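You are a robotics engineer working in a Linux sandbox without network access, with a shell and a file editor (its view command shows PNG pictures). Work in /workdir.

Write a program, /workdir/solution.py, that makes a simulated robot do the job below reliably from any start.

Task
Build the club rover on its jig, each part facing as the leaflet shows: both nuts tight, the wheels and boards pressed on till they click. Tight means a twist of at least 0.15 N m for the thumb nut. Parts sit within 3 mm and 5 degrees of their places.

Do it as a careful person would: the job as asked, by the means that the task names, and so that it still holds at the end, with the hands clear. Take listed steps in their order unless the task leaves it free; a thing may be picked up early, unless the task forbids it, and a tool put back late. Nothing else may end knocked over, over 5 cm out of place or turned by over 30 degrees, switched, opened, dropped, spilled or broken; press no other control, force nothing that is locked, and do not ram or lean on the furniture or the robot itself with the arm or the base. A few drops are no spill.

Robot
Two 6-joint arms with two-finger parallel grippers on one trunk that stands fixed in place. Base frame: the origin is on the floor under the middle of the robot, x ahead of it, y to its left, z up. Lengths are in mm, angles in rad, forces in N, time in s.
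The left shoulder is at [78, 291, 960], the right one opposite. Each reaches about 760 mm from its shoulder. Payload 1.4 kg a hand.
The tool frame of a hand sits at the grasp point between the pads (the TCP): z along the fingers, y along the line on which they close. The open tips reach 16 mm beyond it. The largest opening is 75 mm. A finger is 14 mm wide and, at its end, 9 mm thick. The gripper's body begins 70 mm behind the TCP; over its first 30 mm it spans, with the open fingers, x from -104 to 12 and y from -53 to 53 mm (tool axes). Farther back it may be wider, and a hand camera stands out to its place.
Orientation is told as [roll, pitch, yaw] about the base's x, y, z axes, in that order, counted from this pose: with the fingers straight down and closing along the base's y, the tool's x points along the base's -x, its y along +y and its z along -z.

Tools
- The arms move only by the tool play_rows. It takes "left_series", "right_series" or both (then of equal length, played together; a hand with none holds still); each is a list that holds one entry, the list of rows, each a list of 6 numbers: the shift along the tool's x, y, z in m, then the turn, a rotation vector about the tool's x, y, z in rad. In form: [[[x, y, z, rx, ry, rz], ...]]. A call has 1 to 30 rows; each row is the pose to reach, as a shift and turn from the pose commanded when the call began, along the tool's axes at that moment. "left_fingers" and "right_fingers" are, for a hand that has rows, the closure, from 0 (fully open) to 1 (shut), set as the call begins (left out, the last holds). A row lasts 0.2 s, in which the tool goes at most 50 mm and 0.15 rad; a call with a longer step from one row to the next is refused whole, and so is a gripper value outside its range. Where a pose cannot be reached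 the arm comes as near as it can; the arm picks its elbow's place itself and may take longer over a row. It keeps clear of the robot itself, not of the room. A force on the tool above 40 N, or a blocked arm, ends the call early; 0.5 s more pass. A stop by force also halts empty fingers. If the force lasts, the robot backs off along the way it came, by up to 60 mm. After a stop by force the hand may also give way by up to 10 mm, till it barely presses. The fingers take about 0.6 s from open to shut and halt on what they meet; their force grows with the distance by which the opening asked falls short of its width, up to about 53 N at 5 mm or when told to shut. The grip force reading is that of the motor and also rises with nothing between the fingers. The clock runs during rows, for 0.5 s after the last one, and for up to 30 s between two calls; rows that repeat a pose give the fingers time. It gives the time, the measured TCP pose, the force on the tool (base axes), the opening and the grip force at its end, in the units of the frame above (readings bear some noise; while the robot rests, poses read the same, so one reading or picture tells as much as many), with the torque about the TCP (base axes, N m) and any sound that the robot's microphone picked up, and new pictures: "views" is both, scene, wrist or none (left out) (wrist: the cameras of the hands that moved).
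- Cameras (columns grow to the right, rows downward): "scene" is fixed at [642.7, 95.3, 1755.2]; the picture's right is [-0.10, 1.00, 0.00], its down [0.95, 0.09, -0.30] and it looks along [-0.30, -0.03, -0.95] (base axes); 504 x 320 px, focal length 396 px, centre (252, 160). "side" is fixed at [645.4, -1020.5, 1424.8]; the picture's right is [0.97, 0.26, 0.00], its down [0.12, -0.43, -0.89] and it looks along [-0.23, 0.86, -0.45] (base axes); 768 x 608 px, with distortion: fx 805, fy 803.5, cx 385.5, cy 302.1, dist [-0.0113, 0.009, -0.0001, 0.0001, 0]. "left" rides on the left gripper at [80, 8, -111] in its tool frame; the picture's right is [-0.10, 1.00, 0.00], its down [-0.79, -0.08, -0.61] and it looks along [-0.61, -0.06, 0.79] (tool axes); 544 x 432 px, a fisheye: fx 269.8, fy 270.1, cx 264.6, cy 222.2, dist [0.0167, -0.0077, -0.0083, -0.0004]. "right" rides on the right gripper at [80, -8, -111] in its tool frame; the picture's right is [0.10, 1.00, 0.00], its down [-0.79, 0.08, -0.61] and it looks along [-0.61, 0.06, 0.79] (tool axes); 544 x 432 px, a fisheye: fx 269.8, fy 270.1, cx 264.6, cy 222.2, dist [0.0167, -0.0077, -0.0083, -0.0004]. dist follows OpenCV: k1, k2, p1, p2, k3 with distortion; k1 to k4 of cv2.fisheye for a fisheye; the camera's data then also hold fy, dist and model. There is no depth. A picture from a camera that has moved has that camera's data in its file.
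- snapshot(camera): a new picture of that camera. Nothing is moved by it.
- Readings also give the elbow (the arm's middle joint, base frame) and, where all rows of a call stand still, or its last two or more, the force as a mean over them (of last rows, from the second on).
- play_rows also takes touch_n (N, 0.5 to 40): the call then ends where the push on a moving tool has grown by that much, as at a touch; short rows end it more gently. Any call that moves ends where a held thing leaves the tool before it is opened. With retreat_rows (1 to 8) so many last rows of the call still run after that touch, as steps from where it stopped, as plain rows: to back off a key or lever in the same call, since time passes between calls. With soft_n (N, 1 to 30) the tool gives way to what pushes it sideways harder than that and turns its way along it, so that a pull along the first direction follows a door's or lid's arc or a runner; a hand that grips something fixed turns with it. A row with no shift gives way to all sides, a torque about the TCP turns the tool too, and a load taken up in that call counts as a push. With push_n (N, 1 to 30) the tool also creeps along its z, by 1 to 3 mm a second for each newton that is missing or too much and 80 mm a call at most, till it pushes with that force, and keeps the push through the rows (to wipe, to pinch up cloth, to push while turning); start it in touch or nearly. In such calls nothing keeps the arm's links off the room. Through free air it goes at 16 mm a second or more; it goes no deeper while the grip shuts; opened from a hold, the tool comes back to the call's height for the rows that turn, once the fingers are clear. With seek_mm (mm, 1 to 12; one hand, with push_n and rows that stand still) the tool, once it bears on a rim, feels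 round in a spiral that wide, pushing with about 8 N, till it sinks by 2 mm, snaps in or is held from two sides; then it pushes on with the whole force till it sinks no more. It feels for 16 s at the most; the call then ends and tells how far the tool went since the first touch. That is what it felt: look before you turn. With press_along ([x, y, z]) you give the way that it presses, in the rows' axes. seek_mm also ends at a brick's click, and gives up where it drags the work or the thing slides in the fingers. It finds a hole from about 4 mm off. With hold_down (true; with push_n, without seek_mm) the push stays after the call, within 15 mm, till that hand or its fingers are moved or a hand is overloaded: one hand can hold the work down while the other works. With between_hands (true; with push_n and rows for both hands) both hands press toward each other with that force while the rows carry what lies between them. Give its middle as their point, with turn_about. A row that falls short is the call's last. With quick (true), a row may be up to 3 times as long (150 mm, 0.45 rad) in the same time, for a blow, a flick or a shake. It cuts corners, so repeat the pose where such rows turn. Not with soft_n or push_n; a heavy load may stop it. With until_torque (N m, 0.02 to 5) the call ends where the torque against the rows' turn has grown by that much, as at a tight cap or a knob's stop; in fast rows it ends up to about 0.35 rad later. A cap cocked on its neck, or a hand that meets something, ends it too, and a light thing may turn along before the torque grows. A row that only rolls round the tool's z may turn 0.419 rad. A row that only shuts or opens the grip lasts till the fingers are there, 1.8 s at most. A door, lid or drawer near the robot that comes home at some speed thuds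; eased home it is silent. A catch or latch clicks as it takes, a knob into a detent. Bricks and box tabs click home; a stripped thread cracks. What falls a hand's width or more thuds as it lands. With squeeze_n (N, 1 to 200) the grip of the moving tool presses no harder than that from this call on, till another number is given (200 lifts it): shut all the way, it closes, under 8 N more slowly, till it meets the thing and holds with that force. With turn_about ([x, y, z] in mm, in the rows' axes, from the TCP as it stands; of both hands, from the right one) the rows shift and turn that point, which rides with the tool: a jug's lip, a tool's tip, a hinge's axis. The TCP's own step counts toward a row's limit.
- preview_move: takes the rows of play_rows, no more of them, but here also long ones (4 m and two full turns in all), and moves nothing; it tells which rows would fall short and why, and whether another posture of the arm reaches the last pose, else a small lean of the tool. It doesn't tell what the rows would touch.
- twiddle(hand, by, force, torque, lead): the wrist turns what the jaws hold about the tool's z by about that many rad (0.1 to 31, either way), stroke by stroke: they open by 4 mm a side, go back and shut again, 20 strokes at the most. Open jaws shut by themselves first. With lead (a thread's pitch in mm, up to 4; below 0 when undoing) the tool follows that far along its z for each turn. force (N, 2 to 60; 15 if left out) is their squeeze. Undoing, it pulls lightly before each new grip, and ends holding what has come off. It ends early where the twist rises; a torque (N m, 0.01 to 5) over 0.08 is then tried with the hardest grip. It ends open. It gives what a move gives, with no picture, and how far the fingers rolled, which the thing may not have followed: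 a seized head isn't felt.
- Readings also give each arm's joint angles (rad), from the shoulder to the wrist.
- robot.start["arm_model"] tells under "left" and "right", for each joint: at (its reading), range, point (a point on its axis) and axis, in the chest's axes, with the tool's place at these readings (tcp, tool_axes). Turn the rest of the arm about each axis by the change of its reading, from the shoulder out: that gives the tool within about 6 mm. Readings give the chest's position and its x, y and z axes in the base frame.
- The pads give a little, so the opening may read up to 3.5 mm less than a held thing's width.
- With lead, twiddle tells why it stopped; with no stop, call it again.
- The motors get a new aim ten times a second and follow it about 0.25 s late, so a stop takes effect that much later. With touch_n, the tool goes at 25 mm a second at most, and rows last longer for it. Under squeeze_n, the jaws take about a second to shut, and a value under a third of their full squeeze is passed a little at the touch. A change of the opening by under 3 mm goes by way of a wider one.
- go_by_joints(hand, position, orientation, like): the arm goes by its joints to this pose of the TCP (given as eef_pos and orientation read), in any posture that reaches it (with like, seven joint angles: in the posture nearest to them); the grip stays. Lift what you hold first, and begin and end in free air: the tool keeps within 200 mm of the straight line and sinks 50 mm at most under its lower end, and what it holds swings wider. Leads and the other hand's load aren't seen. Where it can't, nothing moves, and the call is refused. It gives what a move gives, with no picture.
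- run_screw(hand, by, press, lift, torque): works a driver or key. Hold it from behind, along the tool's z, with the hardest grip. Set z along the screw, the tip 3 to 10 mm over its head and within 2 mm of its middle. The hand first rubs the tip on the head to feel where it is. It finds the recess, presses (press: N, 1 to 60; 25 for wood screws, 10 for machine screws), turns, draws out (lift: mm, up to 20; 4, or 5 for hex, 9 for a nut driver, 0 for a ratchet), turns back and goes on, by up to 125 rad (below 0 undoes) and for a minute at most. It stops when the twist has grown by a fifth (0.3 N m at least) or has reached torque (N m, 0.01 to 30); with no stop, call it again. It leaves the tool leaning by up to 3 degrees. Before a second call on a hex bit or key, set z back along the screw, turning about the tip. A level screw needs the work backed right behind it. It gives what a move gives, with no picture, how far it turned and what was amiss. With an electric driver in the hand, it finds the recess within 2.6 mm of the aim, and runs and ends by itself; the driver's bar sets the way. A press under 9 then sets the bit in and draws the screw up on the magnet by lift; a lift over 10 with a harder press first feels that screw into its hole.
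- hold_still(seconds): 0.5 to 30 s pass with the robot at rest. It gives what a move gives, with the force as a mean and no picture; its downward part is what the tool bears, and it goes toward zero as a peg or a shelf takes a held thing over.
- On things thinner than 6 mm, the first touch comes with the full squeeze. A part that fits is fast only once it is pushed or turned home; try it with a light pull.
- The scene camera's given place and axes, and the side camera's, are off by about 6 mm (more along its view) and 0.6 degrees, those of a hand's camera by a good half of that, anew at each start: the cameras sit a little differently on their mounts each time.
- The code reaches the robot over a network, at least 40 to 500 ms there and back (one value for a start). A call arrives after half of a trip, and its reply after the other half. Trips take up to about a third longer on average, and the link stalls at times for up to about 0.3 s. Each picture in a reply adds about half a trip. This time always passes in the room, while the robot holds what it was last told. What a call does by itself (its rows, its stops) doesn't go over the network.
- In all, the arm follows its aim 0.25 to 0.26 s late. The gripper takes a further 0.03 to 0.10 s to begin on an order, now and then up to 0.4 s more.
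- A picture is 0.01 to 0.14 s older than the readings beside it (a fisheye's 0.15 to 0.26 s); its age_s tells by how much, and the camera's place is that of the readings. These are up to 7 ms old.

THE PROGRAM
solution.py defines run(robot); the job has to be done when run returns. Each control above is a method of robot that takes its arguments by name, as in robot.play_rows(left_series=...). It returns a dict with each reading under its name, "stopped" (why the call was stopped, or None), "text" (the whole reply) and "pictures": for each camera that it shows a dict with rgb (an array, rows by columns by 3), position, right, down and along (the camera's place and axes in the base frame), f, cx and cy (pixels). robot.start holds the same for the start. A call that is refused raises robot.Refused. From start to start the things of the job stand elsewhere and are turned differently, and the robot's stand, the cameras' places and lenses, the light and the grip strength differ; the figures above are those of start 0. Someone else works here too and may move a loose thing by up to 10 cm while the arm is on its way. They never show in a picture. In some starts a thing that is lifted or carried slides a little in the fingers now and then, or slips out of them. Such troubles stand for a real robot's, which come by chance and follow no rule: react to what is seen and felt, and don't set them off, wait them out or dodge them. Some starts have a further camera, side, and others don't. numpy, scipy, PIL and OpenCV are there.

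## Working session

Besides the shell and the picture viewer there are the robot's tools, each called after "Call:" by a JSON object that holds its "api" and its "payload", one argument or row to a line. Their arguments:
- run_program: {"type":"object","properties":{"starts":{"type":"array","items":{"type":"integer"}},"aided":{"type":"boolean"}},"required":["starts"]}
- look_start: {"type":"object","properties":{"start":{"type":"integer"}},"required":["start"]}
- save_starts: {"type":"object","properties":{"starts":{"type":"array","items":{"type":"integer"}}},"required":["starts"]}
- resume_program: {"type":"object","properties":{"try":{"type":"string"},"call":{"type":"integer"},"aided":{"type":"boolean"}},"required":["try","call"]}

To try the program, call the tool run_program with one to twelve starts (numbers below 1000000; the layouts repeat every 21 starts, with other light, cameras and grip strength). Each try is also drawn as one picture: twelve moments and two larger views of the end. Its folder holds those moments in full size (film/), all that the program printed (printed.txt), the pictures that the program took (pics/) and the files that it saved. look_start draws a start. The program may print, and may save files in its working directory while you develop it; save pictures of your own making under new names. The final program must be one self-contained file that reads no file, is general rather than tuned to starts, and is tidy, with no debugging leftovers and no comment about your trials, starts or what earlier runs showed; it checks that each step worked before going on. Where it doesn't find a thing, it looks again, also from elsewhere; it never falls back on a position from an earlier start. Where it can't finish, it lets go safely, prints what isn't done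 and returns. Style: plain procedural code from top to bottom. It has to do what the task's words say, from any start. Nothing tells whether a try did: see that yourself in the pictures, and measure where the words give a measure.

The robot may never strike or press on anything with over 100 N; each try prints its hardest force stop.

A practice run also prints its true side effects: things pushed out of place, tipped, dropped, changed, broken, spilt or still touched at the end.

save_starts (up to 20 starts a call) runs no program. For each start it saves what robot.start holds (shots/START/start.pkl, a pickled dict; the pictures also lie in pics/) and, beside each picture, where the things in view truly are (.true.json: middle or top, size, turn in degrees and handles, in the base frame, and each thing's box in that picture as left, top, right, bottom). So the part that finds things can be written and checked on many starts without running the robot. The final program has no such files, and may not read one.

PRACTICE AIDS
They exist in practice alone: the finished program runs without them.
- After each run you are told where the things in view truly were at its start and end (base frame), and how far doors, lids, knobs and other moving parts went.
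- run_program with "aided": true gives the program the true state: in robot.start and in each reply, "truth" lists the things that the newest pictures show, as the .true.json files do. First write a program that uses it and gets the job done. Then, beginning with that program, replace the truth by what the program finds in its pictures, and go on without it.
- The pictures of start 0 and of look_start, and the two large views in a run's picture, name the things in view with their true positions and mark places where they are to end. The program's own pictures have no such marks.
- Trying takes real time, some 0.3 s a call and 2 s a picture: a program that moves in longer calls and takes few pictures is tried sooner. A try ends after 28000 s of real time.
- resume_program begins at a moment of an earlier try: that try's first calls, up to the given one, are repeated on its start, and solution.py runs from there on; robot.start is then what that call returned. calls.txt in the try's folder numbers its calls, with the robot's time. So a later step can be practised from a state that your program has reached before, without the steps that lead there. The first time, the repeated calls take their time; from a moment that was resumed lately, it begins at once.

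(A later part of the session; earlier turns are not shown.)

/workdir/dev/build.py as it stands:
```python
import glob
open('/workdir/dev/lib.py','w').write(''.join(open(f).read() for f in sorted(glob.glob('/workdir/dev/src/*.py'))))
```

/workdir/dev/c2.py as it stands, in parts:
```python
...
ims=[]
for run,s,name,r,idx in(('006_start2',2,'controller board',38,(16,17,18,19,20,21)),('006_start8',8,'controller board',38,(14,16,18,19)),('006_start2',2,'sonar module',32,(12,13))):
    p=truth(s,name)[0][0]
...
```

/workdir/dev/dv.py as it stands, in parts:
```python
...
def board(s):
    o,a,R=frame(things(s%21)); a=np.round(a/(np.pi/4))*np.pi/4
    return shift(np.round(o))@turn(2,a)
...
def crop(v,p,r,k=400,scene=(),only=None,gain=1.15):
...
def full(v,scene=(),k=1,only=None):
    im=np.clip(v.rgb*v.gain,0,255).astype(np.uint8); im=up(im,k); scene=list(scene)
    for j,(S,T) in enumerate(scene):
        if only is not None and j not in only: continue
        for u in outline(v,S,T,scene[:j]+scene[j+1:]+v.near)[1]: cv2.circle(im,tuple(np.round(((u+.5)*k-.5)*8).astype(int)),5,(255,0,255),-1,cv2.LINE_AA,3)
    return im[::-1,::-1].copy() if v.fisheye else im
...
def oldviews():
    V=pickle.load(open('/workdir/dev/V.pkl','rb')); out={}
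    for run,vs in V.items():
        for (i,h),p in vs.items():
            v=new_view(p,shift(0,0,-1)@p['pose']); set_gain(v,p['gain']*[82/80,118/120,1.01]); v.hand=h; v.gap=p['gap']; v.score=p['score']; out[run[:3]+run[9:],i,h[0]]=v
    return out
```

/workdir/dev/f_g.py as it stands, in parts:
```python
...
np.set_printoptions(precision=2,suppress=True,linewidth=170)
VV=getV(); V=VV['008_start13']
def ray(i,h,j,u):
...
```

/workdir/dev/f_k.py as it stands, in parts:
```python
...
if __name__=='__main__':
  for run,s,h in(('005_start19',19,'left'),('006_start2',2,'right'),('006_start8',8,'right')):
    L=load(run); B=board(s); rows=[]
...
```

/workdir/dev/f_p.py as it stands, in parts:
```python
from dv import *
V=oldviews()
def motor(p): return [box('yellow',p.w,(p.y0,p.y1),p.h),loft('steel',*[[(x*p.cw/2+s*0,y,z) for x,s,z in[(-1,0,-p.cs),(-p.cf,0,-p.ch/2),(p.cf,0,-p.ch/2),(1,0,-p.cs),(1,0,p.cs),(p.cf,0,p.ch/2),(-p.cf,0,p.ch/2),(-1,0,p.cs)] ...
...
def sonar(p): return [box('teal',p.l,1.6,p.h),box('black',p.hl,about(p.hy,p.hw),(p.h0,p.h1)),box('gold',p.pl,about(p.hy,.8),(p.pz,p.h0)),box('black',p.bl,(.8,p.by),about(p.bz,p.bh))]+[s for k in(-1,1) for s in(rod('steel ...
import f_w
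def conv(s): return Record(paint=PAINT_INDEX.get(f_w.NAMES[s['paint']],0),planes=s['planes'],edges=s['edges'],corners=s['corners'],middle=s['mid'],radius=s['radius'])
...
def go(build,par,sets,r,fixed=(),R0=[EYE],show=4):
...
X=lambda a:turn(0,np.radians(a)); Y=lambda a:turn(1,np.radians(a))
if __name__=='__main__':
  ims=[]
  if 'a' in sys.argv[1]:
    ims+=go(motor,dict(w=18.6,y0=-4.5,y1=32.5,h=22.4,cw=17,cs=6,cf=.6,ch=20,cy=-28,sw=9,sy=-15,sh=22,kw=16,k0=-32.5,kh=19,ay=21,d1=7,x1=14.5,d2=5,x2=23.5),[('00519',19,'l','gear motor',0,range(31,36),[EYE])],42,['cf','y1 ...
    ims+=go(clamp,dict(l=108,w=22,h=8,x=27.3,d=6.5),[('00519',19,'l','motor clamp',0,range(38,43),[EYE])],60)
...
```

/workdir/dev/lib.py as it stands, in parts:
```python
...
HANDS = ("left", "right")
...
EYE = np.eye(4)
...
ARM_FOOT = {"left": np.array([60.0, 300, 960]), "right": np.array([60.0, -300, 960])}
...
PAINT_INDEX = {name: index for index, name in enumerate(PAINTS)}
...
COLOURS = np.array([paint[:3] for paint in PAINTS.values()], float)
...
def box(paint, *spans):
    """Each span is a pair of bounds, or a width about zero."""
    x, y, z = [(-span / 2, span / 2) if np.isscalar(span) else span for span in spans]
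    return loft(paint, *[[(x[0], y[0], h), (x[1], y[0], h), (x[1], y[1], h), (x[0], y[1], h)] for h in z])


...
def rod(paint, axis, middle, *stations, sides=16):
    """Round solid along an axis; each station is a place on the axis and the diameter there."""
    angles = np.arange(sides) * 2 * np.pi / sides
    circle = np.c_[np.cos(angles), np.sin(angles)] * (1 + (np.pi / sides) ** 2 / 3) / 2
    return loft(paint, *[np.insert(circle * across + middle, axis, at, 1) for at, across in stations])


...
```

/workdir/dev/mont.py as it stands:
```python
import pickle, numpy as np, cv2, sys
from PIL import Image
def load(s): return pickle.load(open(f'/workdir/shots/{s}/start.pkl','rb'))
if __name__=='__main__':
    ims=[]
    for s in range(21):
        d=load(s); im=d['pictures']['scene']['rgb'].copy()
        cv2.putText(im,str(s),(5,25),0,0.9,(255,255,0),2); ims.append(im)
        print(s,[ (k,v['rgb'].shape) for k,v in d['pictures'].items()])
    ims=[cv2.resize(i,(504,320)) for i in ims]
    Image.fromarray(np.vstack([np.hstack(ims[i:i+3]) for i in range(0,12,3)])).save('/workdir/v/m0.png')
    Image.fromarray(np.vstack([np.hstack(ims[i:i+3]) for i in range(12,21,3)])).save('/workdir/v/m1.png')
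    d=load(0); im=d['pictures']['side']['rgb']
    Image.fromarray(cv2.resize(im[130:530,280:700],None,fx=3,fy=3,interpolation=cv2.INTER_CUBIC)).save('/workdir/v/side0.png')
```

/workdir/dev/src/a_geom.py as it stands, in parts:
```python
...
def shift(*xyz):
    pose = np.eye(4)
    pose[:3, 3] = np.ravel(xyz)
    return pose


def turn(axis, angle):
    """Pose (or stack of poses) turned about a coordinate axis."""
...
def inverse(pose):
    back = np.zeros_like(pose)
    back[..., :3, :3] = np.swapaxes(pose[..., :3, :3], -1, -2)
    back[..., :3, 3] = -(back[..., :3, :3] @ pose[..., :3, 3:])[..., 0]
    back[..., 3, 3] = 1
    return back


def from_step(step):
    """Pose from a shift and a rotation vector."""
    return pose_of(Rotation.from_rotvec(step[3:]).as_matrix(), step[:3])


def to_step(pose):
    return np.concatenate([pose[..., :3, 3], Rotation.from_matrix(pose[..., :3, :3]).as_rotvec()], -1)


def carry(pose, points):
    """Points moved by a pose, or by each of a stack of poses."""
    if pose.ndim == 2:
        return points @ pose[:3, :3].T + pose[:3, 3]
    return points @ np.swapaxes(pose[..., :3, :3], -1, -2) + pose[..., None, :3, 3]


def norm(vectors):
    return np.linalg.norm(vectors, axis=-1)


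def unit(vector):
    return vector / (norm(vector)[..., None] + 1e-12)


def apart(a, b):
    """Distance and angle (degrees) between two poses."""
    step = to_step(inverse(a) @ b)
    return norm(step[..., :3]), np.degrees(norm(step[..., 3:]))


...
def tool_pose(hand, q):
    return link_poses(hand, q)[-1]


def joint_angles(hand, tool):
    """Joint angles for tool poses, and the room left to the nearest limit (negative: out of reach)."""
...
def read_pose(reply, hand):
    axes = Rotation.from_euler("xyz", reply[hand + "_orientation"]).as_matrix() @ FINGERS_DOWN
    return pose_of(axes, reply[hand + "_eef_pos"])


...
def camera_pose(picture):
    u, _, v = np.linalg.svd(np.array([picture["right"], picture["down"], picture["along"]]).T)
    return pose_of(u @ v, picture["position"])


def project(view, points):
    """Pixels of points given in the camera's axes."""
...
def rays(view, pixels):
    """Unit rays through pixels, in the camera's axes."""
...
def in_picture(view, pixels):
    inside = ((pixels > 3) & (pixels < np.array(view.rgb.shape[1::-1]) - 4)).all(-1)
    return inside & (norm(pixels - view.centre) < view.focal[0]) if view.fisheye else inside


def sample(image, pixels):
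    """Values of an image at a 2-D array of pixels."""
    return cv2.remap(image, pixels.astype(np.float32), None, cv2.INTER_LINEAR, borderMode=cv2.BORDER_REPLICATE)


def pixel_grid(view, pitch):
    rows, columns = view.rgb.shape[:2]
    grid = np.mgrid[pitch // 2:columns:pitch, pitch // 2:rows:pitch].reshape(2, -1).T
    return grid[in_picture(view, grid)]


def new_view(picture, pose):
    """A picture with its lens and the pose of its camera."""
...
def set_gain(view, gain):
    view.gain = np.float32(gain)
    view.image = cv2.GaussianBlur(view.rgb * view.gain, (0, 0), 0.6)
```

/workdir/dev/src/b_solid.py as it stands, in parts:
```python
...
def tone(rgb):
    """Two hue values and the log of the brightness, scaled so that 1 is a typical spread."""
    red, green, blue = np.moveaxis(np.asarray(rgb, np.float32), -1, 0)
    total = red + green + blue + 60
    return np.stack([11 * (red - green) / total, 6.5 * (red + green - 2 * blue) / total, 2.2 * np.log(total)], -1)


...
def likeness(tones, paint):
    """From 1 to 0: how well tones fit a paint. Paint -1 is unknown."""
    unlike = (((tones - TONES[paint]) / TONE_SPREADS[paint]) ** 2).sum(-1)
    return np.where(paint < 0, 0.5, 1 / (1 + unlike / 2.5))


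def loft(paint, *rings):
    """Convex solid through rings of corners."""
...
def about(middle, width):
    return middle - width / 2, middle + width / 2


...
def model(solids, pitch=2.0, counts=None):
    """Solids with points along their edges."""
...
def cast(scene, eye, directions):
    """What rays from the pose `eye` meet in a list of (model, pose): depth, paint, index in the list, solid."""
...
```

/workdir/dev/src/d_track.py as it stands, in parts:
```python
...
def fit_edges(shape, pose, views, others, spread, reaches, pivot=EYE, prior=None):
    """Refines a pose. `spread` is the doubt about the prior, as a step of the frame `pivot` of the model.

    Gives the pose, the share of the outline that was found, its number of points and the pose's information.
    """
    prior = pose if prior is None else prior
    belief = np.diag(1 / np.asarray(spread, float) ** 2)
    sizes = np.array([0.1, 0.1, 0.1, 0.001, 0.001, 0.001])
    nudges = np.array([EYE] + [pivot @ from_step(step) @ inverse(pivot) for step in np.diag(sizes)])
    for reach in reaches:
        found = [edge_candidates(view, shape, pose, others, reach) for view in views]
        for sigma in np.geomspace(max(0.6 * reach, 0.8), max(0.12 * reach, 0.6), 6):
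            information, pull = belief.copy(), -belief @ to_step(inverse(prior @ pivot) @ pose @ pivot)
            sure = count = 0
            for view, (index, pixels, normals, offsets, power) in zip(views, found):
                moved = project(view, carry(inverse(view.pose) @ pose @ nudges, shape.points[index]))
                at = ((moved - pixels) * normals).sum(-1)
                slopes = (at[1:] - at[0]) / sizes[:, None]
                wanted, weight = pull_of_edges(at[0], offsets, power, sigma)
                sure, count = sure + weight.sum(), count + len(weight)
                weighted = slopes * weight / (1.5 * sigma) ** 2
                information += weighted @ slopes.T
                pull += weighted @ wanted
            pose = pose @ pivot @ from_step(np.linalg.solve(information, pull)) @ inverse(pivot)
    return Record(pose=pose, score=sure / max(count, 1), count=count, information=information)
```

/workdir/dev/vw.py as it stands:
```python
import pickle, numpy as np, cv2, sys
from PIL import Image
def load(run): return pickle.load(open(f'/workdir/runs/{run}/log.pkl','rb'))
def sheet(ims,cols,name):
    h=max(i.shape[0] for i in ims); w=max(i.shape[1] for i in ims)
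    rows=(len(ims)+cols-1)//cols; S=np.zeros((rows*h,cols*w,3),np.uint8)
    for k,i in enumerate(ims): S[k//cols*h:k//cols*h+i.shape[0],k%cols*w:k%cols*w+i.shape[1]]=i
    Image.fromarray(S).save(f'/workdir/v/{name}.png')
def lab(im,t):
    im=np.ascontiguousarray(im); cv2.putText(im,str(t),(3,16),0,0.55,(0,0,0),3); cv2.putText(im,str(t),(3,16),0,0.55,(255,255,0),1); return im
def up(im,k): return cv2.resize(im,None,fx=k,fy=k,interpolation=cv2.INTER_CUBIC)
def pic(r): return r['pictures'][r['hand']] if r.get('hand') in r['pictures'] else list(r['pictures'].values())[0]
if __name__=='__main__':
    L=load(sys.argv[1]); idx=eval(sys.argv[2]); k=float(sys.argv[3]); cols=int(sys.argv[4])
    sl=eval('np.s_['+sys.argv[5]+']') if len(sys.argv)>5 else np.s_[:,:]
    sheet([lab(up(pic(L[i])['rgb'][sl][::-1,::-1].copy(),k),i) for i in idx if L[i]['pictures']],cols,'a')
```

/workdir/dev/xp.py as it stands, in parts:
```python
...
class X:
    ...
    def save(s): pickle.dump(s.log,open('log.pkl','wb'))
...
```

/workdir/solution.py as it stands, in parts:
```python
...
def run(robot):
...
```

```bash
cd /workdir/dev/src
cat > c_models.py <<'E'


# ---------------------------------------------------------------- the bench, the chassis and the gripper

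TABLE, MAT, DECK = 740.0, 750.0, 773.6
SIDES = (-1, 1)
STUD = (27.3, 56.15)
STUD_TOP, SOCKET_TOP = DECK + 40.3, DECK + 8.4
BATTERY_BAY, MOTOR_BAY = (0.0, 47.75), (46.55, 46.2)
CONTROLLER_SOCKET, SONAR_SOCKET, LINE_SOCKET = (18.16, -20.8), (0.0, -59.1), (0.0, -80.3)


def frame(paint, x, y, z, wall):
    return [box(paint, (x[0], x[0] + wall), y, z), box(paint, (x[1] - wall, x[1]), y, z),
            box(paint, (x[0] + wall, x[1] - wall), (y[0], y[0] + wall), z),
            box(paint, (x[0] + wall, x[1] - wall), (y[1] - wall, y[1]), z)]


def socket(x, y, width, length):
    return [box("socket", about(x, width), about(y, length), (DECK, SOCKET_TOP)),
            box("slot", about(x, width - 4.9), about(y, length - 4.9), (SOCKET_TOP, SOCKET_TOP + 0.02))]


def chassis_solids():
    walls = (DECK, DECK + 5.5)
    solids = [box("blue", 120, 172, (DECK - 1.8, DECK))]
    solids += frame("white", (-19, 19), about(BATTERY_BAY[1], 64.3), walls, 2.37)
    solids += socket(*SONAR_SOCKET, 15.9, 7.3) + socket(*LINE_SOCKET, 26.05, 7.3)
    for side in SIDES:
        stud = (side * STUD[0], STUD[1])
        solids += frame("white", about(side * MOTOR_BAY[0], 24.9), about(MOTOR_BAY[1], 71.35), walls, 2.37)
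        solids += socket(side * CONTROLLER_SOCKET[0], CONTROLLER_SOCKET[1], 7.3, 44.05)
        solids += [rod("stud", 2, stud, (DECK, 7.6), (DECK + 22.4, 7.6), sides=12),
                   rod("steel", 2, stud, (DECK + 22.4, 4.7), (STUD_TOP, 4.7), sides=12)]
    return solids


def bench_solids():
    """The table, both work boards and the wooden blocks that are fixed to the green one."""
    block = 765.5
    solids = [box("table", (-500, 620), (-204.3, 560), (TABLE - 30, TABLE)),
              box("wood", 720, (-164.9, 144.9), (TABLE, MAT - 0.02)), box("mat", 712.5, (-161.1, 141.1), (MAT - 1, MAT)),
              box("wood", (366.2, 606), (65.9, 486), (TABLE, MAT - 0.02)), box("navy", (370, 602), (69.7, 482), (MAT - 1, MAT)),
              box("paper", (-346.2, -245.5), (-159.3, -144.8), (MAT, MAT + 0.2)),
              box("wood", about(260.4, 89), (-79.6, 99.8), (MAT, block))]
    for x, y, width, length in ((242.2, 61.2, 2.6, 41.3), (278.6, 61.2, 2.6, 41.3), (260.4, -9.5, 10.8, 2.6), (260.4, -71.7, 20.8, 2.6)):
        solids.append(box("slot", about(x, width), about(y, length), (block, block + 0.02)))
    for side in SIDES:
        solids += [box("wood", about(side * 64.85, 7.5), (-49.8, -15.4), (MAT, 772.7)),
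                   box("wood", about(side * 47.8, 14.4), (87, 92.3), (MAT, 772.3)),
                   box("wood", about(side * 48.7, 12.3), (-93.5, -88.2), (MAT, 772.7)),
                   box("wood", about(side * 48, 14.8), 172, (MAT, 771.6)),
                   box("wood", about(side * 160.8, 29.4), about(65.5, 58.2), (MAT, 760.2)),
                   box("wood", about(-260.8 + side * 35.1, 7.4), about(-80, 39.4), (MAT, 757.8))]
    return solids


def finger_solids(gap):
    """Both fingers in the tool's frame. Each section: z, x from and to, thickness at both of these."""
    sections = ((15.5, -4.6, 5.8, 2.7, 2.7), (6.3, -13.6, 6.1, 3.4, 4.3), (-12, -26.8, 6.3, 4, 7.3), (-38.4, -60, 6.3, 4, 18.3))
    solids = []
    for side in SIDES:
        rings = [[(x, side * (gap / 2 + y), z) for x, y in ((back, 0), (front, 0), (front, thick), (back, thin))]
                 for z, back, front, thin, thick in sections]
        solids += [loft("grey", near, far) for near, far in zip(rings, rings[1:])]
    return solids


SETTING = model(bench_solids() + chassis_solids(), 3)
CHASSIS = model(chassis_solids(), 2)
PALM = model([box("grey", (-104, 12), 130, (-111, -44)), box("grey", (-70, 6), 125, (-44, -38.4))])
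E
cat > e_calib.py <<'E'


# ---------------------------------------------------------------- where the hands truly are
#
# The readings miss the true pose by degrees. For each arm a Kalman filter learns the errors from the poses at which
# its camera sees the bench: stand (6), joint zeros (6), sag (3), camera mount (6) and a local remainder (6).

STAND, ZEROS, SAG, MOUNT, LOCAL = slice(0, 6), slice(6, 12), slice(12, 15), slice(15, 21), slice(21, 27)
LOCAL_DOUBT = np.array([0.7] * 3 + [0.002] * 3)
FIRST_DOUBT = np.r_[12, 12, 4, 0.01, 0.01, 0.02, [0.035] * 6, [0.015] * 3, [2.5] * 3, [0.006] * 3, LOCAL_DOUBT]
SIGHT_DOUBT = np.array([0.15] * 3 + [0.0006] * 3)


def stand_pose(job, arm, errors):
    foot = shift(ARM_FOOT[arm.hand])
    return inverse(job.jig) @ foot @ from_step(errors[STAND]) @ inverse(foot)


def joint_errors(q, errors):
    upper, fore = np.sin(q[..., 1]), np.sin(q[..., 1] + q[..., 2] - 0.24)
    hand = np.sin(q[..., 1:4].sum(-1))
    sag = np.zeros(q.shape)
    sag[..., 1:4] = np.stack([0.6 * upper + 0.4 * fore, fore + 0.5 * hand, hand], -1) * errors[SAG]
    return errors[ZEROS] + sag


def true_tool(job, arm, q, errors=None):
    """Where the tool is when the joints read q."""
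    errors = arm.errors if errors is None else errors
    return stand_pose(job, arm, errors) @ tool_pose(arm.hand, q + joint_errors(q, errors)) @ from_step(errors[LOCAL])


def solve(job, arm, tools):
    """The joint readings at which the tool truly is at these poses, and the room left to the limits."""
    wanted = inverse(stand_pose(job, arm, arm.errors)) @ tools @ inverse(from_step(arm.errors[LOCAL]))
    true_q, room = joint_angles(arm.hand, wanted)
    q = true_q - joint_errors(true_q - joint_errors(true_q, arm.errors), arm.errors)
    return q, np.minimum(room, joint_angles(arm.hand, tool_pose(arm.hand, q))[1] - (q[..., 2] < 0.3))


def mount_pose(arm, errors=None):
    return arm.mount @ from_step((arm.errors if errors is None else errors)[MOUNT])


def expected_camera(job, arm):
    """The camera's pose by the filter, and how each error would move it."""
    def camera(errors):
        return true_tool(job, arm, arm.q, errors) @ mount_pose(arm, errors)
    sizes = FIRST_DOUBT / 100
    pose = camera(arm.errors)
    return pose, (to_step(inverse(pose) @ np.array([camera(arm.errors + step) for step in np.diag(sizes)])) / sizes[:, None]).T


def learn(arm, slopes, surprise, noise):
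    gain = arm.doubt @ slopes.T @ np.linalg.inv(slopes @ arm.doubt @ slopes.T + noise)
    arm.errors = arm.errors + gain @ surprise
    arm.doubt = arm.doubt - gain @ slopes @ arm.doubt


def forget_locally(arm):
    """The local remainder fades as the arm moves on."""
    keep = np.ones(len(FIRST_DOUBT))
    keep[LOCAL] = 0.9 * np.exp(-norm(arm.q - arm.q_seen) / 0.4)
    arm.errors, arm.q_seen = arm.errors * keep, arm.q
    arm.doubt = arm.doubt * np.outer(keep, keep) + np.diag((1.00002 - keep ** 2) * FIRST_DOUBT ** 2)


def painted_points(view, scene, pitch):
    """Points of the first model of a scene as a grid of pixels sees them, with their paints and pixels."""
    pixels = pixel_grid(view, pitch)
    ways = rays(view, pixels)
    depth, paint, thing, _ = cast(scene + view.near, view.pose, ways)
    seen = thing == 0
    return carry(view.pose, ways[seen] * depth[seen, None]), paint[seen], pixels[seen]


def colour_match(view, points, paint, poses):
    """How well painted points match the picture at each pose of a stack."""
    pixels = project(view, carry(inverse(view.pose) @ poses, points))
    return np.where(in_picture(view, pixels), likeness(tone(sample(view.image, pixels)), paint), 0.4).mean(-1)


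def balance_colours(view, scene):
    """Evens out the camera's exposure and cast by the green mat, or by whatever else is known."""
    _, paint, pixels = painted_points(view, scene, 9)
    seen = view.rgb[pixels[:, 1], pixels[:, 0]] + 1.0
    ratio = COLOURS[paint] / seen
    on_mat = (paint == PAINT_INDEX["mat"]) & (seen[:, 1] > 1.1 * seen[:, 0]) & (seen[:, 1] > seen[:, 2])
    if on_mat.sum() > 30:
        set_gain(view, np.median(ratio[on_mat], 0))
    elif len(ratio) > 30:
        set_gain(view, view.gain * np.median(ratio[:, 1]) / view.gain[1])


def find_jig(picture):
    """The jig's pose in the base frame from the fixed camera overhead, and how well it matches."""
    view = new_view(picture, camera_pose(picture))
    set_gain(view, 125 / view.rgb.mean((0, 1)) ** 0.5 / view.rgb.mean() ** 0.5)
    floor = np.mgrid[-420:421:28, -200:201:20].reshape(2, -1).T
    floor = np.r_[floor, np.mgrid[-50:51:12, -80:81:14].reshape(2, -1).T, np.mgrid[225:300:14, -70:91:20].reshape(2, -1).T]
    ways = np.c_[floor, np.full(len(floor), -5000)]
    depth, paint, _, _ = cast([(SETTING, EYE)], shift(0, 0, MAT + 5000), unit(ways))
    points = unit(ways) * depth[:, None] + (0, 0, MAT + 5000)
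    best, spans = np.array([480.0, 30, -np.pi / 2]), np.array([160, 260, 1.3])
    for counts in ((9, 14, 19), (7, 7, 7), (7, 7, 7)):
        tried = best + np.stack(np.meshgrid(*[np.linspace(-1, 1, n) for n in counts]), -1).reshape(-1, 3) * spans
        poses = turn(2, tried[:, 2])
        poses[:, :2, 3] = tried[:, :2]
        chosen = colour_match(view, points, paint, poses).argmax()
        best, spans, jig = tried[chosen], 2.4 * spans / np.array(counts), poses[chosen]
        balance_colours(view, [(SETTING, jig)])
    found = fit_edges(SETTING, jig, [view], [], (15, 15, 0.01, 1e-5, 1e-5, 0.05), (6, 3, 2))
    return found.pose, found.score


def aim_roughly(view, doubt):
    """Turns a view's camera to where the bench's colours match best."""
    for span in (3 * doubt, 0.8 * doubt):
        points, paint, _ = painted_points(view, [(SETTING, EYE)], 14)
        if len(points) < 30:
            return
        turns = np.tile(EYE, (7 ** 3, 1, 1))
        turns[:, :3, :3] = Rotation.from_rotvec(np.mgrid[-1:1:7j, -1:1:7j, -1:1:7j].reshape(3, -1).T * span).as_matrix()
        match = colour_match(view, points, paint, view.pose @ inverse(turns) @ inverse(view.pose))
        place_view(view, view.pose @ turns[match.argmax()])
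        balance_colours(view, [(SETTING, EYE)])


def place_view(view, pose):
    """Moves a view's camera, and with it the gripper in front of it."""
    view.near = [(shape, pose @ inverse(view.pose) @ at) for shape, at in view.near]
    view.pose = pose


def known_parts(job, but=None):
    return [(part.kind.shape, part.pose) for part in job.parts if part.pose is not None and part is not but]


def hand_view(job, arm, picture):
    """Places a hand camera's picture by the bench in it, and lets the arm's filter learn from that."""
    forget_locally(arm)
    expected, slopes = expected_camera(job, arm)
    doubt = slopes @ arm.doubt @ slopes.T
    view = new_view(picture, expected)
    tool = expected @ inverse(mount_pose(arm))
    view.hand, view.near = arm.hand, [(PALM, tool), (model(finger_solids(arm.gap), 20), tool)]
    set_gain(view, arm.gain)
    others = known_parts(job)
    balance_colours(view, [(SETTING, EYE)] + others)
    angle = np.sqrt(np.diag(doubt)[3:].max() + np.diag(doubt)[:3].max() / 250 ** 2)
    if angle > 0.015:
        aim_roughly(view, min(angle, 0.05))
    reaches = (10, 5, 2) if angle > 0.008 else (5, 2)
    found = fit_edges(SETTING, inverse(view.pose @ inverse(expected)) @ EYE, [Record(**{**vars(view), "pose": expected, "near": [
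        (shape, tool) for shape, _ in view.near]})], others, 4 * doubt, reaches, expected, EYE)
    view.score = found.score
    view.sure = found.score > 0.25 and found.score * found.count > 40
    if view.sure:
        seen = found.information - np.linalg.inv(4 * doubt) + np.diag([1e-4] * 3 + [1.0] * 3)
        step = to_step(inverse(expected) @ inverse(found.pose) @ expected)
        learn(arm, slopes, np.linalg.solve(seen, found.information @ step), 6 * np.linalg.inv(seen) + np.diag(SIGHT_DOUBT ** 2))
        arm.gain = view.gain
    place_view(view, true_tool(job, arm, arm.q) @ mount_pose(arm))
    return view


def calibrate_mount(arm, views):
    """Learns how the camera sits on the gripper from the open fingers in its pictures."""
    seen = [Record(**{**vars(view), "pose": mount_pose(arm), "near": [(PALM, EYE)]}) for view in views]
    found = fit_edges(model(finger_solids(arm.gap), 1.5), EYE, seen, [], np.diag(FIRST_DOUBT[MOUNT] ** 2), (12, 6, 3, 2), seen[0].pose)
    if found.score > 0.3:
        step = to_step(inverse(seen[0].pose) @ inverse(found.pose) @ seen[0].pose)
        noise = np.linalg.inv(found.information) * len(views) + np.diag(SIGHT_DOUBT ** 2)
        learn(arm, np.eye(len(FIRST_DOUBT))[MOUNT], step, noise)
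    return found.score > 0.3


def new_arm(reply, hand):
    read = read_pose(reply, hand)
    q = joint_angles(hand, read)[0]
    return Record(hand=hand, aim=read, lost=True, q=q, q_seen=q, gap=reply[hand + "_finger_gap"], held=None, grip=None,
                  errors=np.zeros(len(FIRST_DOUBT)), doubt=np.diag(FIRST_DOUBT ** 2), gain=np.ones(3),
                  mount=inverse(read) @ camera_pose(reply["pictures"][hand]))
E
python3 - <<'E'
import re
f='/workdir/dev/src/d_track.py'; s=open(f).read()
s=s.replace("""    belief = np.diag(1 / np.asarray(spread, float) ** 2)
""","""    belief = np.linalg.inv(spread if np.ndim(spread) == 2 else np.diag(np.square(spread, dtype=float)))
""")
open(f,'w').write(s)
E
cd ..; python3 build.py; cat > t_jig.py <<'E'
from dv import *
from mont import load as ld
import time
t=time.time()
for s in range(40):
    J,sc=find_jig(ld(s)['pictures']['scene']); e=to_step(inverse(board(s))@J); print(s,round(sc,2),e[:2].round(),np.degrees(e[5]).round(1),end=' | ')
print(time.time()-t)
E
export OMP_NUM_THREADS=1 OPENBLAS_NUM_THREADS=1; python3 t_jig.py
```

```text
0 0.48 [  0. -12.] 0.2 | 1 0.54 [-6.  2.] -0.2 | 2 0.52 [-6. -9.] 0.3 | 3 0.36 [12. 13.] 0.0 | 4 0.44 [0. 5.] -0.4 | 5 0.49 [ 5. -3.] 0.1 | 6 0.41 [6. 2.] 0.1 | 7 0.49 [11.  5.] 0.3 | 8 0.47 [-4.  6.] 0.1 | 9 0.49 [-14.  -8.] -0.6 | 10 0.48 [13. -4.] -0.6 | 11 0.52 [-3. 16.] 0.1 | 12 0.41 [ 3. -1.] -0.7 | 13 0.47 [-9.  7.] -0.4 | 14 0.48 [0. 4.] 0.3 | 15 0.46 [ 8. -2.] -0.3 | 16 0.32 [ -5. -10.] -0.3 | 17 0.37 [5. 1.] 0.3 | 18 0.51 [-4. 16.] -0.6 | 19 0.49 [ 6. -3.] 0.2 | 20 0.44 [-19.   4.] -0.6 | 21 0.5 [-13.  12.] -0.2 | 22 0.43 [-12.   1.] 0.1 | 23 0.49 [11.  6.] 0.2 | 24 0.48 [-12.   9.] -0.1 | 25 0.43 [ 0. -3.] -0.4 | 26 0.46 [13.  6.] 0.1 | 27 0.39 [  3. -10.] -0.8 | 28 0.54 [1.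 1.] 0.1 | 29 0.48 [-10.  10.] -0.3 | 30 0.51 [4. 2.] 0.4 | 31 0.49 [12.  5.] -0.6 | 32 0.52 [-4. -7.] -0.3 | 33 0.49 [  8. -11.] 0.1 | 34 0.33 [ 8. -4.] -0.3 | 35 0.45 [26. -3.] 0.2 | 36 0.45 [14. -7.] 0.1 | 37 0.31 [-13.  -7.] -0.2 | 38 0.38 [12. -1.] 0.3 | 39 0.46 [6. 7.] 0.1 | 44.15814805030823
```

```bash
cd /workdir/dev; python3 - <<'E'
f='/workdir/dev/src/e_calib.py'; s=open(f).read()
a=s.index("    found = fit_edges(SETTING, inverse(view.pose"); b=s.index("    view.score = found.score")
s=s[:a]+"    found = fit_edges(SETTING, EYE, [view], others, 4 * doubt, reaches, expected, view.pose @ inverse(expected))\n"+s[b:]
s=s.replace("step = to_step(inverse(expected) @ inverse(found.pose) @ expected)","step = to_step(inverse(expected) @ inverse(found.pose) @ view.pose)")
open(f,'w').write(s)
E
python3 build.py; cat > t_cal.py <<'E'
from dv import *
import time
def replay(run,verbose=True):
    L=load(run); job=Record(parts=[],jig=find_jig(L[0]['pictures']['scene'])[0],arms={h:new_arm(L[0],h) for h in HANDS}); out={}
    for i,r in enumerate(L):
        for h,arm in job.arms.items():
            if h+'_eef_pos' in r: arm.q=joint_angles(h,read_pose(r,h))[0]; arm.gap=r[h+'_finger_gap']
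            if h in r['pictures']:
                e=expected_camera(job,arm)[0]; t=time.time(); v=hand_view(job,arm,r['pictures'][h]); out[run[:3]+run[9:],i,h[0]]=v; v.gap=arm.gap; v.q=arm.q
                if verbose: d,a=apart(e,v.pose); print(f"{i}{h[0]} {v.score:.2f}{'' if v.sure else '!'} {d:.1f}/{a:.2f}",end=' | ')
                if i==0: print('mount',calibrate_mount(arm,[v]),arm.errors[MOUNT]*[1,1,1,1000,1000,1000])
    print('\n',time.time()-t)
    for arm in job.arms.values(): print(arm.errors*np.r_[1,1,1,[1000]*12,1,1,1,1000,1000,1000,1,1,1,1000,1000,1000])
    return out
if __name__=='__main__':
    V={}
    for run in('005_start19','006_start2','006_start8','008_start13'): V.update(replay(run))
    for v in V.values(): v.image=None
    pickle.dump(V,open('V2.pkl','wb'))
E
export OMP_NUM_THREADS=1 OPENBLAS_NUM_THREADS=1; python3 t_cal.py
```

```text
0l 0.53 8.5/3.18 | mount True [ 1.89  3.7  -4.26 -4.09  1.17 -1.12]
0r 0.48 1.2/3.39 | mount True [ 1.42  1.58 -1.63 -0.06  1.77  5.52]
1l 0.58 2.2/0.17 | 2l 0.16! 0.3/0.05 | 3l 0.20! 0.0/0.00 | 4l 0.37 5.5/0.72 | 5l 0.23! 0.6/0.08 | 6l 0.29 1.8/0.04 | 7l 0.45 2.1/0.15 | 8l 0.36 0.7/0.29 | 9l 0.38 0.9/0.11 | 10l 0.50 0.7/0.17 | 11l 0.39 1.0/0.12 | 12l 0.47 1.7/0.06 | 13l 0.57 2.4/0.19 | 14l 0.52 1.1/0.13 | 15l 0.57 1.0/0.17 | 16l 0.61 0.2/0.05 | 17l 0.57 0.4/0.07 | 18l 0.55 2.6/0.08 | 19l 0.62 3.6/0.37 | 20l 0.40 3.2/0.53 | 21l 0.38 2.5/0.55 | 22l 0.38 0.6/0.14 | 23l 0.33 5.2/0.62 | 24l 0.57 3.8/0.30 | 25l 0.57 4.4/0.34 | 26l 0.33 1.3/0.22 | 27l 0.32 1.1/0.22 | 28l 0.30 1.6/0.34 | 29l 0.59 3.9/0.32 | 31l 0.43 2.4/0.25 | 32l 0.53 1.3/0.19 | 33l 0.56 2.1/0.39 | 34l 0.53 2.7/0.26 | 35l 0.46 1.6/0.15 | 38l 0.62 2.3/0.09 | 39l 0.52 1.6/0.10 | 40l 0.60 1.4/0.15 | 41l 0.54 1.7/0.25 | 42l 0.56 1.6/0.09 | 45l 0.45 2.9/0.25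 | 46l 0.53 1.1/0.17 | 47l 0.53 1.5/0.20 | 48l 0.34 0.9/0.13 | 49l 0.44 1.5/0.23 | 52l 0.37 3.1/0.25 | 53l 0.53 1.1/0.26 | 54l 0.55 1.4/0.40 | 55l 0.53 0.7/0.18 | 56l 0.45 1.3/0.27 | 59l 0.57 3.1/0.29 | 60l 0.50 2.2/0.31 | 61l 0.53 1.5/0.13 | 62l 0.51 1.2/0.21 | 63l 0.50 0.6/0.19 | 65l 0.57 1.9/0.33 | 66l 0.52 0.5/0.34 | 67l 0.53 0.7/0.06 | 68l 0.50 1.0/0.06 | 69l 0.57 0.7/0.23 | 
 0.1571657657623291
[ -0.98  -3.66  -1.49  -1.17 -24.43   2.37   7.62  19.78  16.32  -1.39  26.13 -44.32   6.35  -8.17  10.17   1.47   4.06   0.96  -1.72  -5.4    3.71  -0.94  -0.11  -0.08
  -1.44  -1.21   1.31]
[-0.51  1.57  1.02 -2.65 -2.56 -2.65 -8.12  1.62  6.07 25.63 42.76 12.12  0.17  1.12  0.03  1.42  1.58 -1.63 -0.06  1.77  5.52  0.    0.01 -0.03  0.17 -0.05  0.04]
0l 0.47 11.3/2.69 | mount True [ 1.08  3.38 -0.43 -0.5   0.19 -0.24]
0r 0.51 4.1/3.34 | mount True [-3.83 -1.41  2.42 -0.02 -1.8   1.79]
4r 0.62 6.3/0.54 | 5r 0.57 3.1/0.23 | 6r 0.55 0.5/0.33 | 7r 0.52 1.7/0.23 | 8r 0.60 1.7/0.24 | 9r 0.53 1.0/0.17 | 12r 0.60 1.0/0.37 | 13r 0.72 2.0/0.35 | 16r 0.59 1.4/0.21 | 17r 0.43 0.6/0.07 | 18r 0.60 1.5/0.26 | 19r 0.46 0.8/0.13 | 20r 0.52 1.0/0.15 | 21r 0.51 0.3/0.15 | 
 0.1430220603942871
[-6.91  7.14  0.44 -1.17 -0.64 -2.12 -6.48  0.63  7.45 15.94  0.9  31.04  0.05  1.37 -0.01  1.08  3.38 -0.43 -0.5   0.19 -0.24  0.02  0.02 -0.01  0.06  0.    0.09]
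[  8.42   1.55  -2.71  -3.18 -17.19  -3.4    0.52  -1.31   5.52  58.2  -25.22   6.15  16.06   8.42   9.74  -4.1   -2.36   2.14  -7.37  -0.49   1.77   0.3   -0.12   0.07
  -0.59  -0.66   0.88]
0l 0.43 8.3/2.09 | mount True [-3.86  1.71  3.66  3.91 -5.03  0.9 ]
0r 0.47 2.8/2.41 | mount True [-0.65  1.58 -1.85 -0.1   0.14 -1.06]
4r 0.60 4.6/0.69 | 5r 0.52 1.7/0.33 | 6r 0.57 1.1/0.26 | 7r 0.45 0.5/0.24 | 8r 0.58 0.9/0.25 | 9r 0.47 1.1/0.21 | 14r 0.58 2.0/0.32 | 15r 0.65 0.8/0.21 | 16r 0.53 1.9/0.24 | 17r 0.52 0.3/0.23 | 18r 0.55 1.3/0.19 | 19r 0.62 0.7/0.13 | 
 0.12593698501586914
[ 6.07  4.55  1.73 -1.35 -0.44  0.48  1.46  7.07 -6.67 26.69 15.89  0.18  0.59 -1.23  0.04 -3.86  1.71  3.66  3.91 -5.03  0.9  -0.02  0.02 -0.05  0.12  0.07 -0.01]
[ -4.56   3.69   0.93  -2.17 -12.21  -0.11   2.16   1.32  -3.82 -46.88   6.62   1.49   7.6   10.21   4.07  -0.86   1.41  -2.18  -1.36   1.01  -0.59   0.1   -0.19   0.17
  -0.85   0.07   1.38]
0l 0.50 15.3/3.70 | mount True [ 2.55 -0.98 -2.74  0.98 -0.96 -6.2 ]
0r 0.47 14.5/2.50 | mount True [ 0.01  1.36 -0.62 -0.65  0.88  4.67]
4l 0.56 2.4/0.85 | 5r 0.39 4.1/0.42 | 7l 0.56 1.6/0.22 | 8r 0.40 0.5/0.04 | 9l 0.50 2.1/0.45 | 10r 0.42 0.2/0.05 | 11l 0.53 2.6/0.21 | 12r 0.42 0.1/0.04 | 13l 0.53 1.1/0.12 | 14r 0.40 0.1/0.02 | 15l 0.47 0.5/0.19 | 16r 0.42 0.1/0.05 | 18l 0.49 1.7/0.25 | 19r 0.43 0.1/0.01 | 
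 0.14818644523620605
[  4.44   8.37   1.97  -3.28 -20.37  -4.42 -18.5    4.14   5.82 -27.6  -56.09  25.29   9.79  11.33   9.07   3.05  -0.89  -3.23   1.46  -4.15  -7.56   0.19   0.87  -0.08
  -0.09  -0.4   -0.95]
[  5.23  11.61  -0.44  -7.04  -6.66  -3.55 -10.41  -8.63  -2.33  -2.15   3.94  25.76   2.94   9.09   6.84   0.17   1.23  -0.67  -1.75  -0.13   4.49   0.17   0.09   0.12
   0.55   0.29   0.69]
```

```bash
cd /workdir/dev; sed -i 's/LOCAL_DOUBT = np.array(\[0.7\] \* 3 + \[0.002\] \* 3)/LOCAL_DOUBT = np.array([1.2] * 3 + [0.003] * 3)/; s/np.r_\[12, 12, 4, 0.01, 0.01, 0.02,/np.r_[12, 12, 4, 0.01, 0.015, 0.02,/' src/e_calib.py; python3 build.py; export OMP_NUM_THREADS=1 OPENBLAS_NUM_THREADS=1; python3 t_cal.py > /tmp/o; head -4 /tmp/o | cut -c1-900
cat >> dv.py <<'E'
def newviews(f='V2.pkl'):
    V=pickle.load(open('/workdir/dev/'+f,'rb'))
    for v in V.values(): set_gain(v,v.gain)
    return {k:v for k,v in V.items() if v.sure}
E
python3 - <<'E'
s=open('f_p.py').read()
s=s.replace("V=oldviews()","V=newviews()")
a=s.index("import f_w"); b=s.index("def go(")
s=s[:a]+"WORLD=[(SETTING,EYE)]\n"+s[b:]
s=s.replace("range(31,36),[EYE])],42","range(31,36),[Y(180)])],42")
open('f_p.py','w').write(s)
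E
python3 f_p.py a | grep -v "^\[" ; cp ../v/a.png ../v/b.png;  python3 f_p.py b| grep -v "^\["; python3 -c "
from PIL import Image
a=Image.open('/workdir/v/a.png'); b=Image.open('/workdir/v/b.png'); c=Image.new('RGB',(1200,1500)); c.paste(a,(0,0)); c.paste(b.crop((0,0,1200,300)),(0,1200)); c.save('/workdir/v/a.png')"
```

```text
0l 0.53 8.5/3.18 | mount True [ 1.89  3.7  -4.26 -4.1   1.16 -1.22]
0r 0.48 1.2/3.39 | mount True [ 1.44  1.58 -1.64 -0.09  1.7   5.43]
1l 0.58 2.3/0.19 | 2l 0.14! 0.5/0.06 | 3l 0.18! 0.0/0.00 | 4l 0.37 6.4/0.83 | 5l 0.24! 1.2/0.13 | 6l 0.29 2.5/0.04 | 7l 0.45 2.7/0.19 | 8l 0.36 0.9/0.34 | 9l 0.38 1.4/0.11 | 10l 0.50 1.0/0.23 | 11l 0.39 1.3/0.14 | 12l 0.47 2.0/0.08 | 13l 0.57 3.0/0.25 | 14l 0.52 1.1/0.13 | 15l 0.57 1.0/0.20 | 16l 0.60 0.3/0.05 | 17l 0.57 0.4/0.08 | 18l 0.55 3.3/0.09 | 19l 0.62 4.9/0.44 | 20l 0.39 4.4/0.70 | 21l 0.38 2.8/0.66 | 22l 0.38 0.6/0.16 | 23l 0.20! 0.7/0.14 | 24l 0.57 2.0/0.23 | 25l 0.57 5.8/0.58 | 26l 0.32 1.6/0.19 | 27l 0.28 1.1/0.26 | 28l 0.24! 3.3/0.17 | 29l 0.58 2.6/0.21 | 31l 0.44 4.5/0.24 | 32l 0.52 1.9/0.28 | 33l 0.56 3.1/0.53 | 34l 0.53 4.1/0.35 | 35l 0.42 2.2/0.23 | 38l 0.63 4.1/0.20 | 39l 0.52 2.1/0.25 | 40l 0.60 2.3/0.27 | 41l 0.54 3.3/0.39 | 42l 0.50 2.7/0.05 | 45l 0.44 5.0/0.29 | 46l 0.53 1.7/0.27 | 47l 0.53 2.7/0.28 | 48l 0.35 1.7/0.22 | 49l 0.45 2.1/0.32 | 52l 0.36 5.6/0.37 | 53l 
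 0.10529518127441406
gear motor 0.38 [-149.85  -74.65  758.81] [-177.86    1.67 -179.73] truth [-156.  -74.  761.] 170.0 90
rms 0.49 inl 0.44 w=18.7, y0=-1.7, h=21.7(±0.3), cw=15.6, cs=6.3(±0.4), ch=21.3(±0.5), cy=-24.8, sw=7.2, sy=-14.5, sh=25.6(±0.5), kw=16.1, k0=-31.1, kh=17.0(±0.4), ay=21.7, d1=8.1, x1=14.9, d2=4.8, x2=22.5
white 577 [291 295 282] sd [0.  0.1 0.2]; steel 3742 [88 94 83] sd [0.3 0.2 0.8]; black 1679 [26 31 31] sd [0.2 0.1 0.6]; yellow 10544 [269 231  35] sd [0.1 0.3 0.2]; 
motor clamp 0.51 [-260.66  -79.44  760.87] [-1.95 -0.22 -0.06] truth [-260.  -79.  762.] 0.0 0
rms 0.35 inl 0.5 l=108.5, w=22.0, h=8.6, x=27.1, d=7.0
red 29395 [196  44  37] sd [0.3 0.2 0.2]; hole 586 [76 19 15] sd [1.1 0.7 0.7]; 
drive wheel 0.61 [-160.89   64.66  776.01] [ -3.42  -0.36 179.99] truth [-160.   65.  778.] 270.0 90
rms 0.45 inl 0.61 w=16.0, d=56.5, c=2.3, o=42.2, i=41.4
black 10694 [34 36 36] sd [0.1 0.1 1. ]; orange 1606 [156  72  27] sd [0.5 0.5 0.6]; hub 1284 [90 93 85] sd [0.1 0.1 0.4]; 
thumb nut 0.63 [-144.78    4.9   755.28] [ 1.51 -2.22 30.83] truth [-144.    5.  757.] 121.0 0
rms 0.38 inl 0.59 z0=-0.0, d=22.7, c=0.1, e=13.0(±1.5), b=5.6
brass 3891 [69 56 20] sd [0.1 0.2 0.4]; bore 126 [52 32  4] sd [0.2 0.4 0.3]; 
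battery holder 0.39 [ -4.55 143.51 759.48] [  -0.88   -4.13 -156.72] truth [ -5. 144. 760.] 23.0 0
rms 0.42 inl 0.4 w=31.9, l=56.9, h=6.3(±0.3), x=7.7, z=-0.8(±0.3), d=18.0, y0=24.9, y1=13.0, y2=24.7
black 6924 [20 27 21] sd [0.6 0.4 1. ]; cell 8687 [ 45 139  78] sd [0.9 0.1 0.4]; copper 2340 [153  79  37] sd [0.4 0.4 0.6]; 
controller board 0.49 [ 248.24 -163.25  764.26] [-0.13 -0.02 17.49] truth [ 248. -162.  762.] 17.0 0
controller board 0.44 [327.98 -50.47 768.71] [15.31 -0.03 89.8 ] truth [327. -50. 766.] 89.0 15
rms 0.35 inl 0.57 w=43.8, l=51.9, ux=0.0, uw=12.7, u0=10.0, u1=25.5, uh=9.0, cx=0.0, cy=-6.1, cw=12.9, ch=1.5, bx=12.0, by=-18.2, bw=4.6, bh=2.8, hw=7.5, hl=42.0, hz=-8.8
steel 8585 [111 120 117] sd [0.1 0.2 0.9]; black 5994 [23 26 26] sd [0.2 0.2 0.3]; red 558 [154  48  43] sd [0.6 0.4 0.4]; green 53814 [29 84 45] sd [1.1 0.2 0.6]; 
line sensor 0.51 [ 341.36 -100.55  774.49] [-2.92  0.05 43.56] truth [ 341. -100.  762.] 44.0 0
line sensor 0.42 [ 262.48 -202.98  754.03] [ 95.99   0.28 -12.86] truth [ 265. -192.  754.] -13.0 90
rms 0.32 inl 0.61 l=75.7, w=28.7, sl=75.6, s0=-14.0, s1=-2.9, sz=-24.6, hl=24.1(±0.3), hy=10.8, hw=6.0(±0.3), hz=-8.6, pl=19.0, pz=-14.8, tp=14.0, tw=4.7, ty=-7.6, th=2.9
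maroon 44636 [135  32  27] sd [1.4 0.6 0.5]; trimmer 2633 [ 43  78 164] sd [0.4 0.7 0.8]; black 20157 [20 22 21] sd [0.1 0.1 0.4]; gold 1096 [49 41 18] sd [0.2 0.4 0.8]; 
sonar module 0.56 [400.17  34.57 741.42] [-94.56  -0.51  85.41] truth [405.  34. 747.] 85.0 97
rms 0.37 inl 0.61 l=45.2, h=20.9, hl=13.9, hy=-1.8(±0.3), hw=6.6(±0.9), h0=-15.3, h1=-8.6, pl=9.5, pz=-21.6, x=13.0, z=0.3, y=-12.2, d=14.9, m=12.3
steel 418 [ 77 100  98] sd [0.3 0.3 0.9]; black 362 [24 27 25] sd [0.2 0.3 0.2]; teal 1159 [32 75 76] sd [0.7 0.5 0.4]; mesh 793 [63 71 73] sd [0.  0.1 0.1]; gold 151 [142 148 109] sd [0.1 0.3 0.5]; 
```

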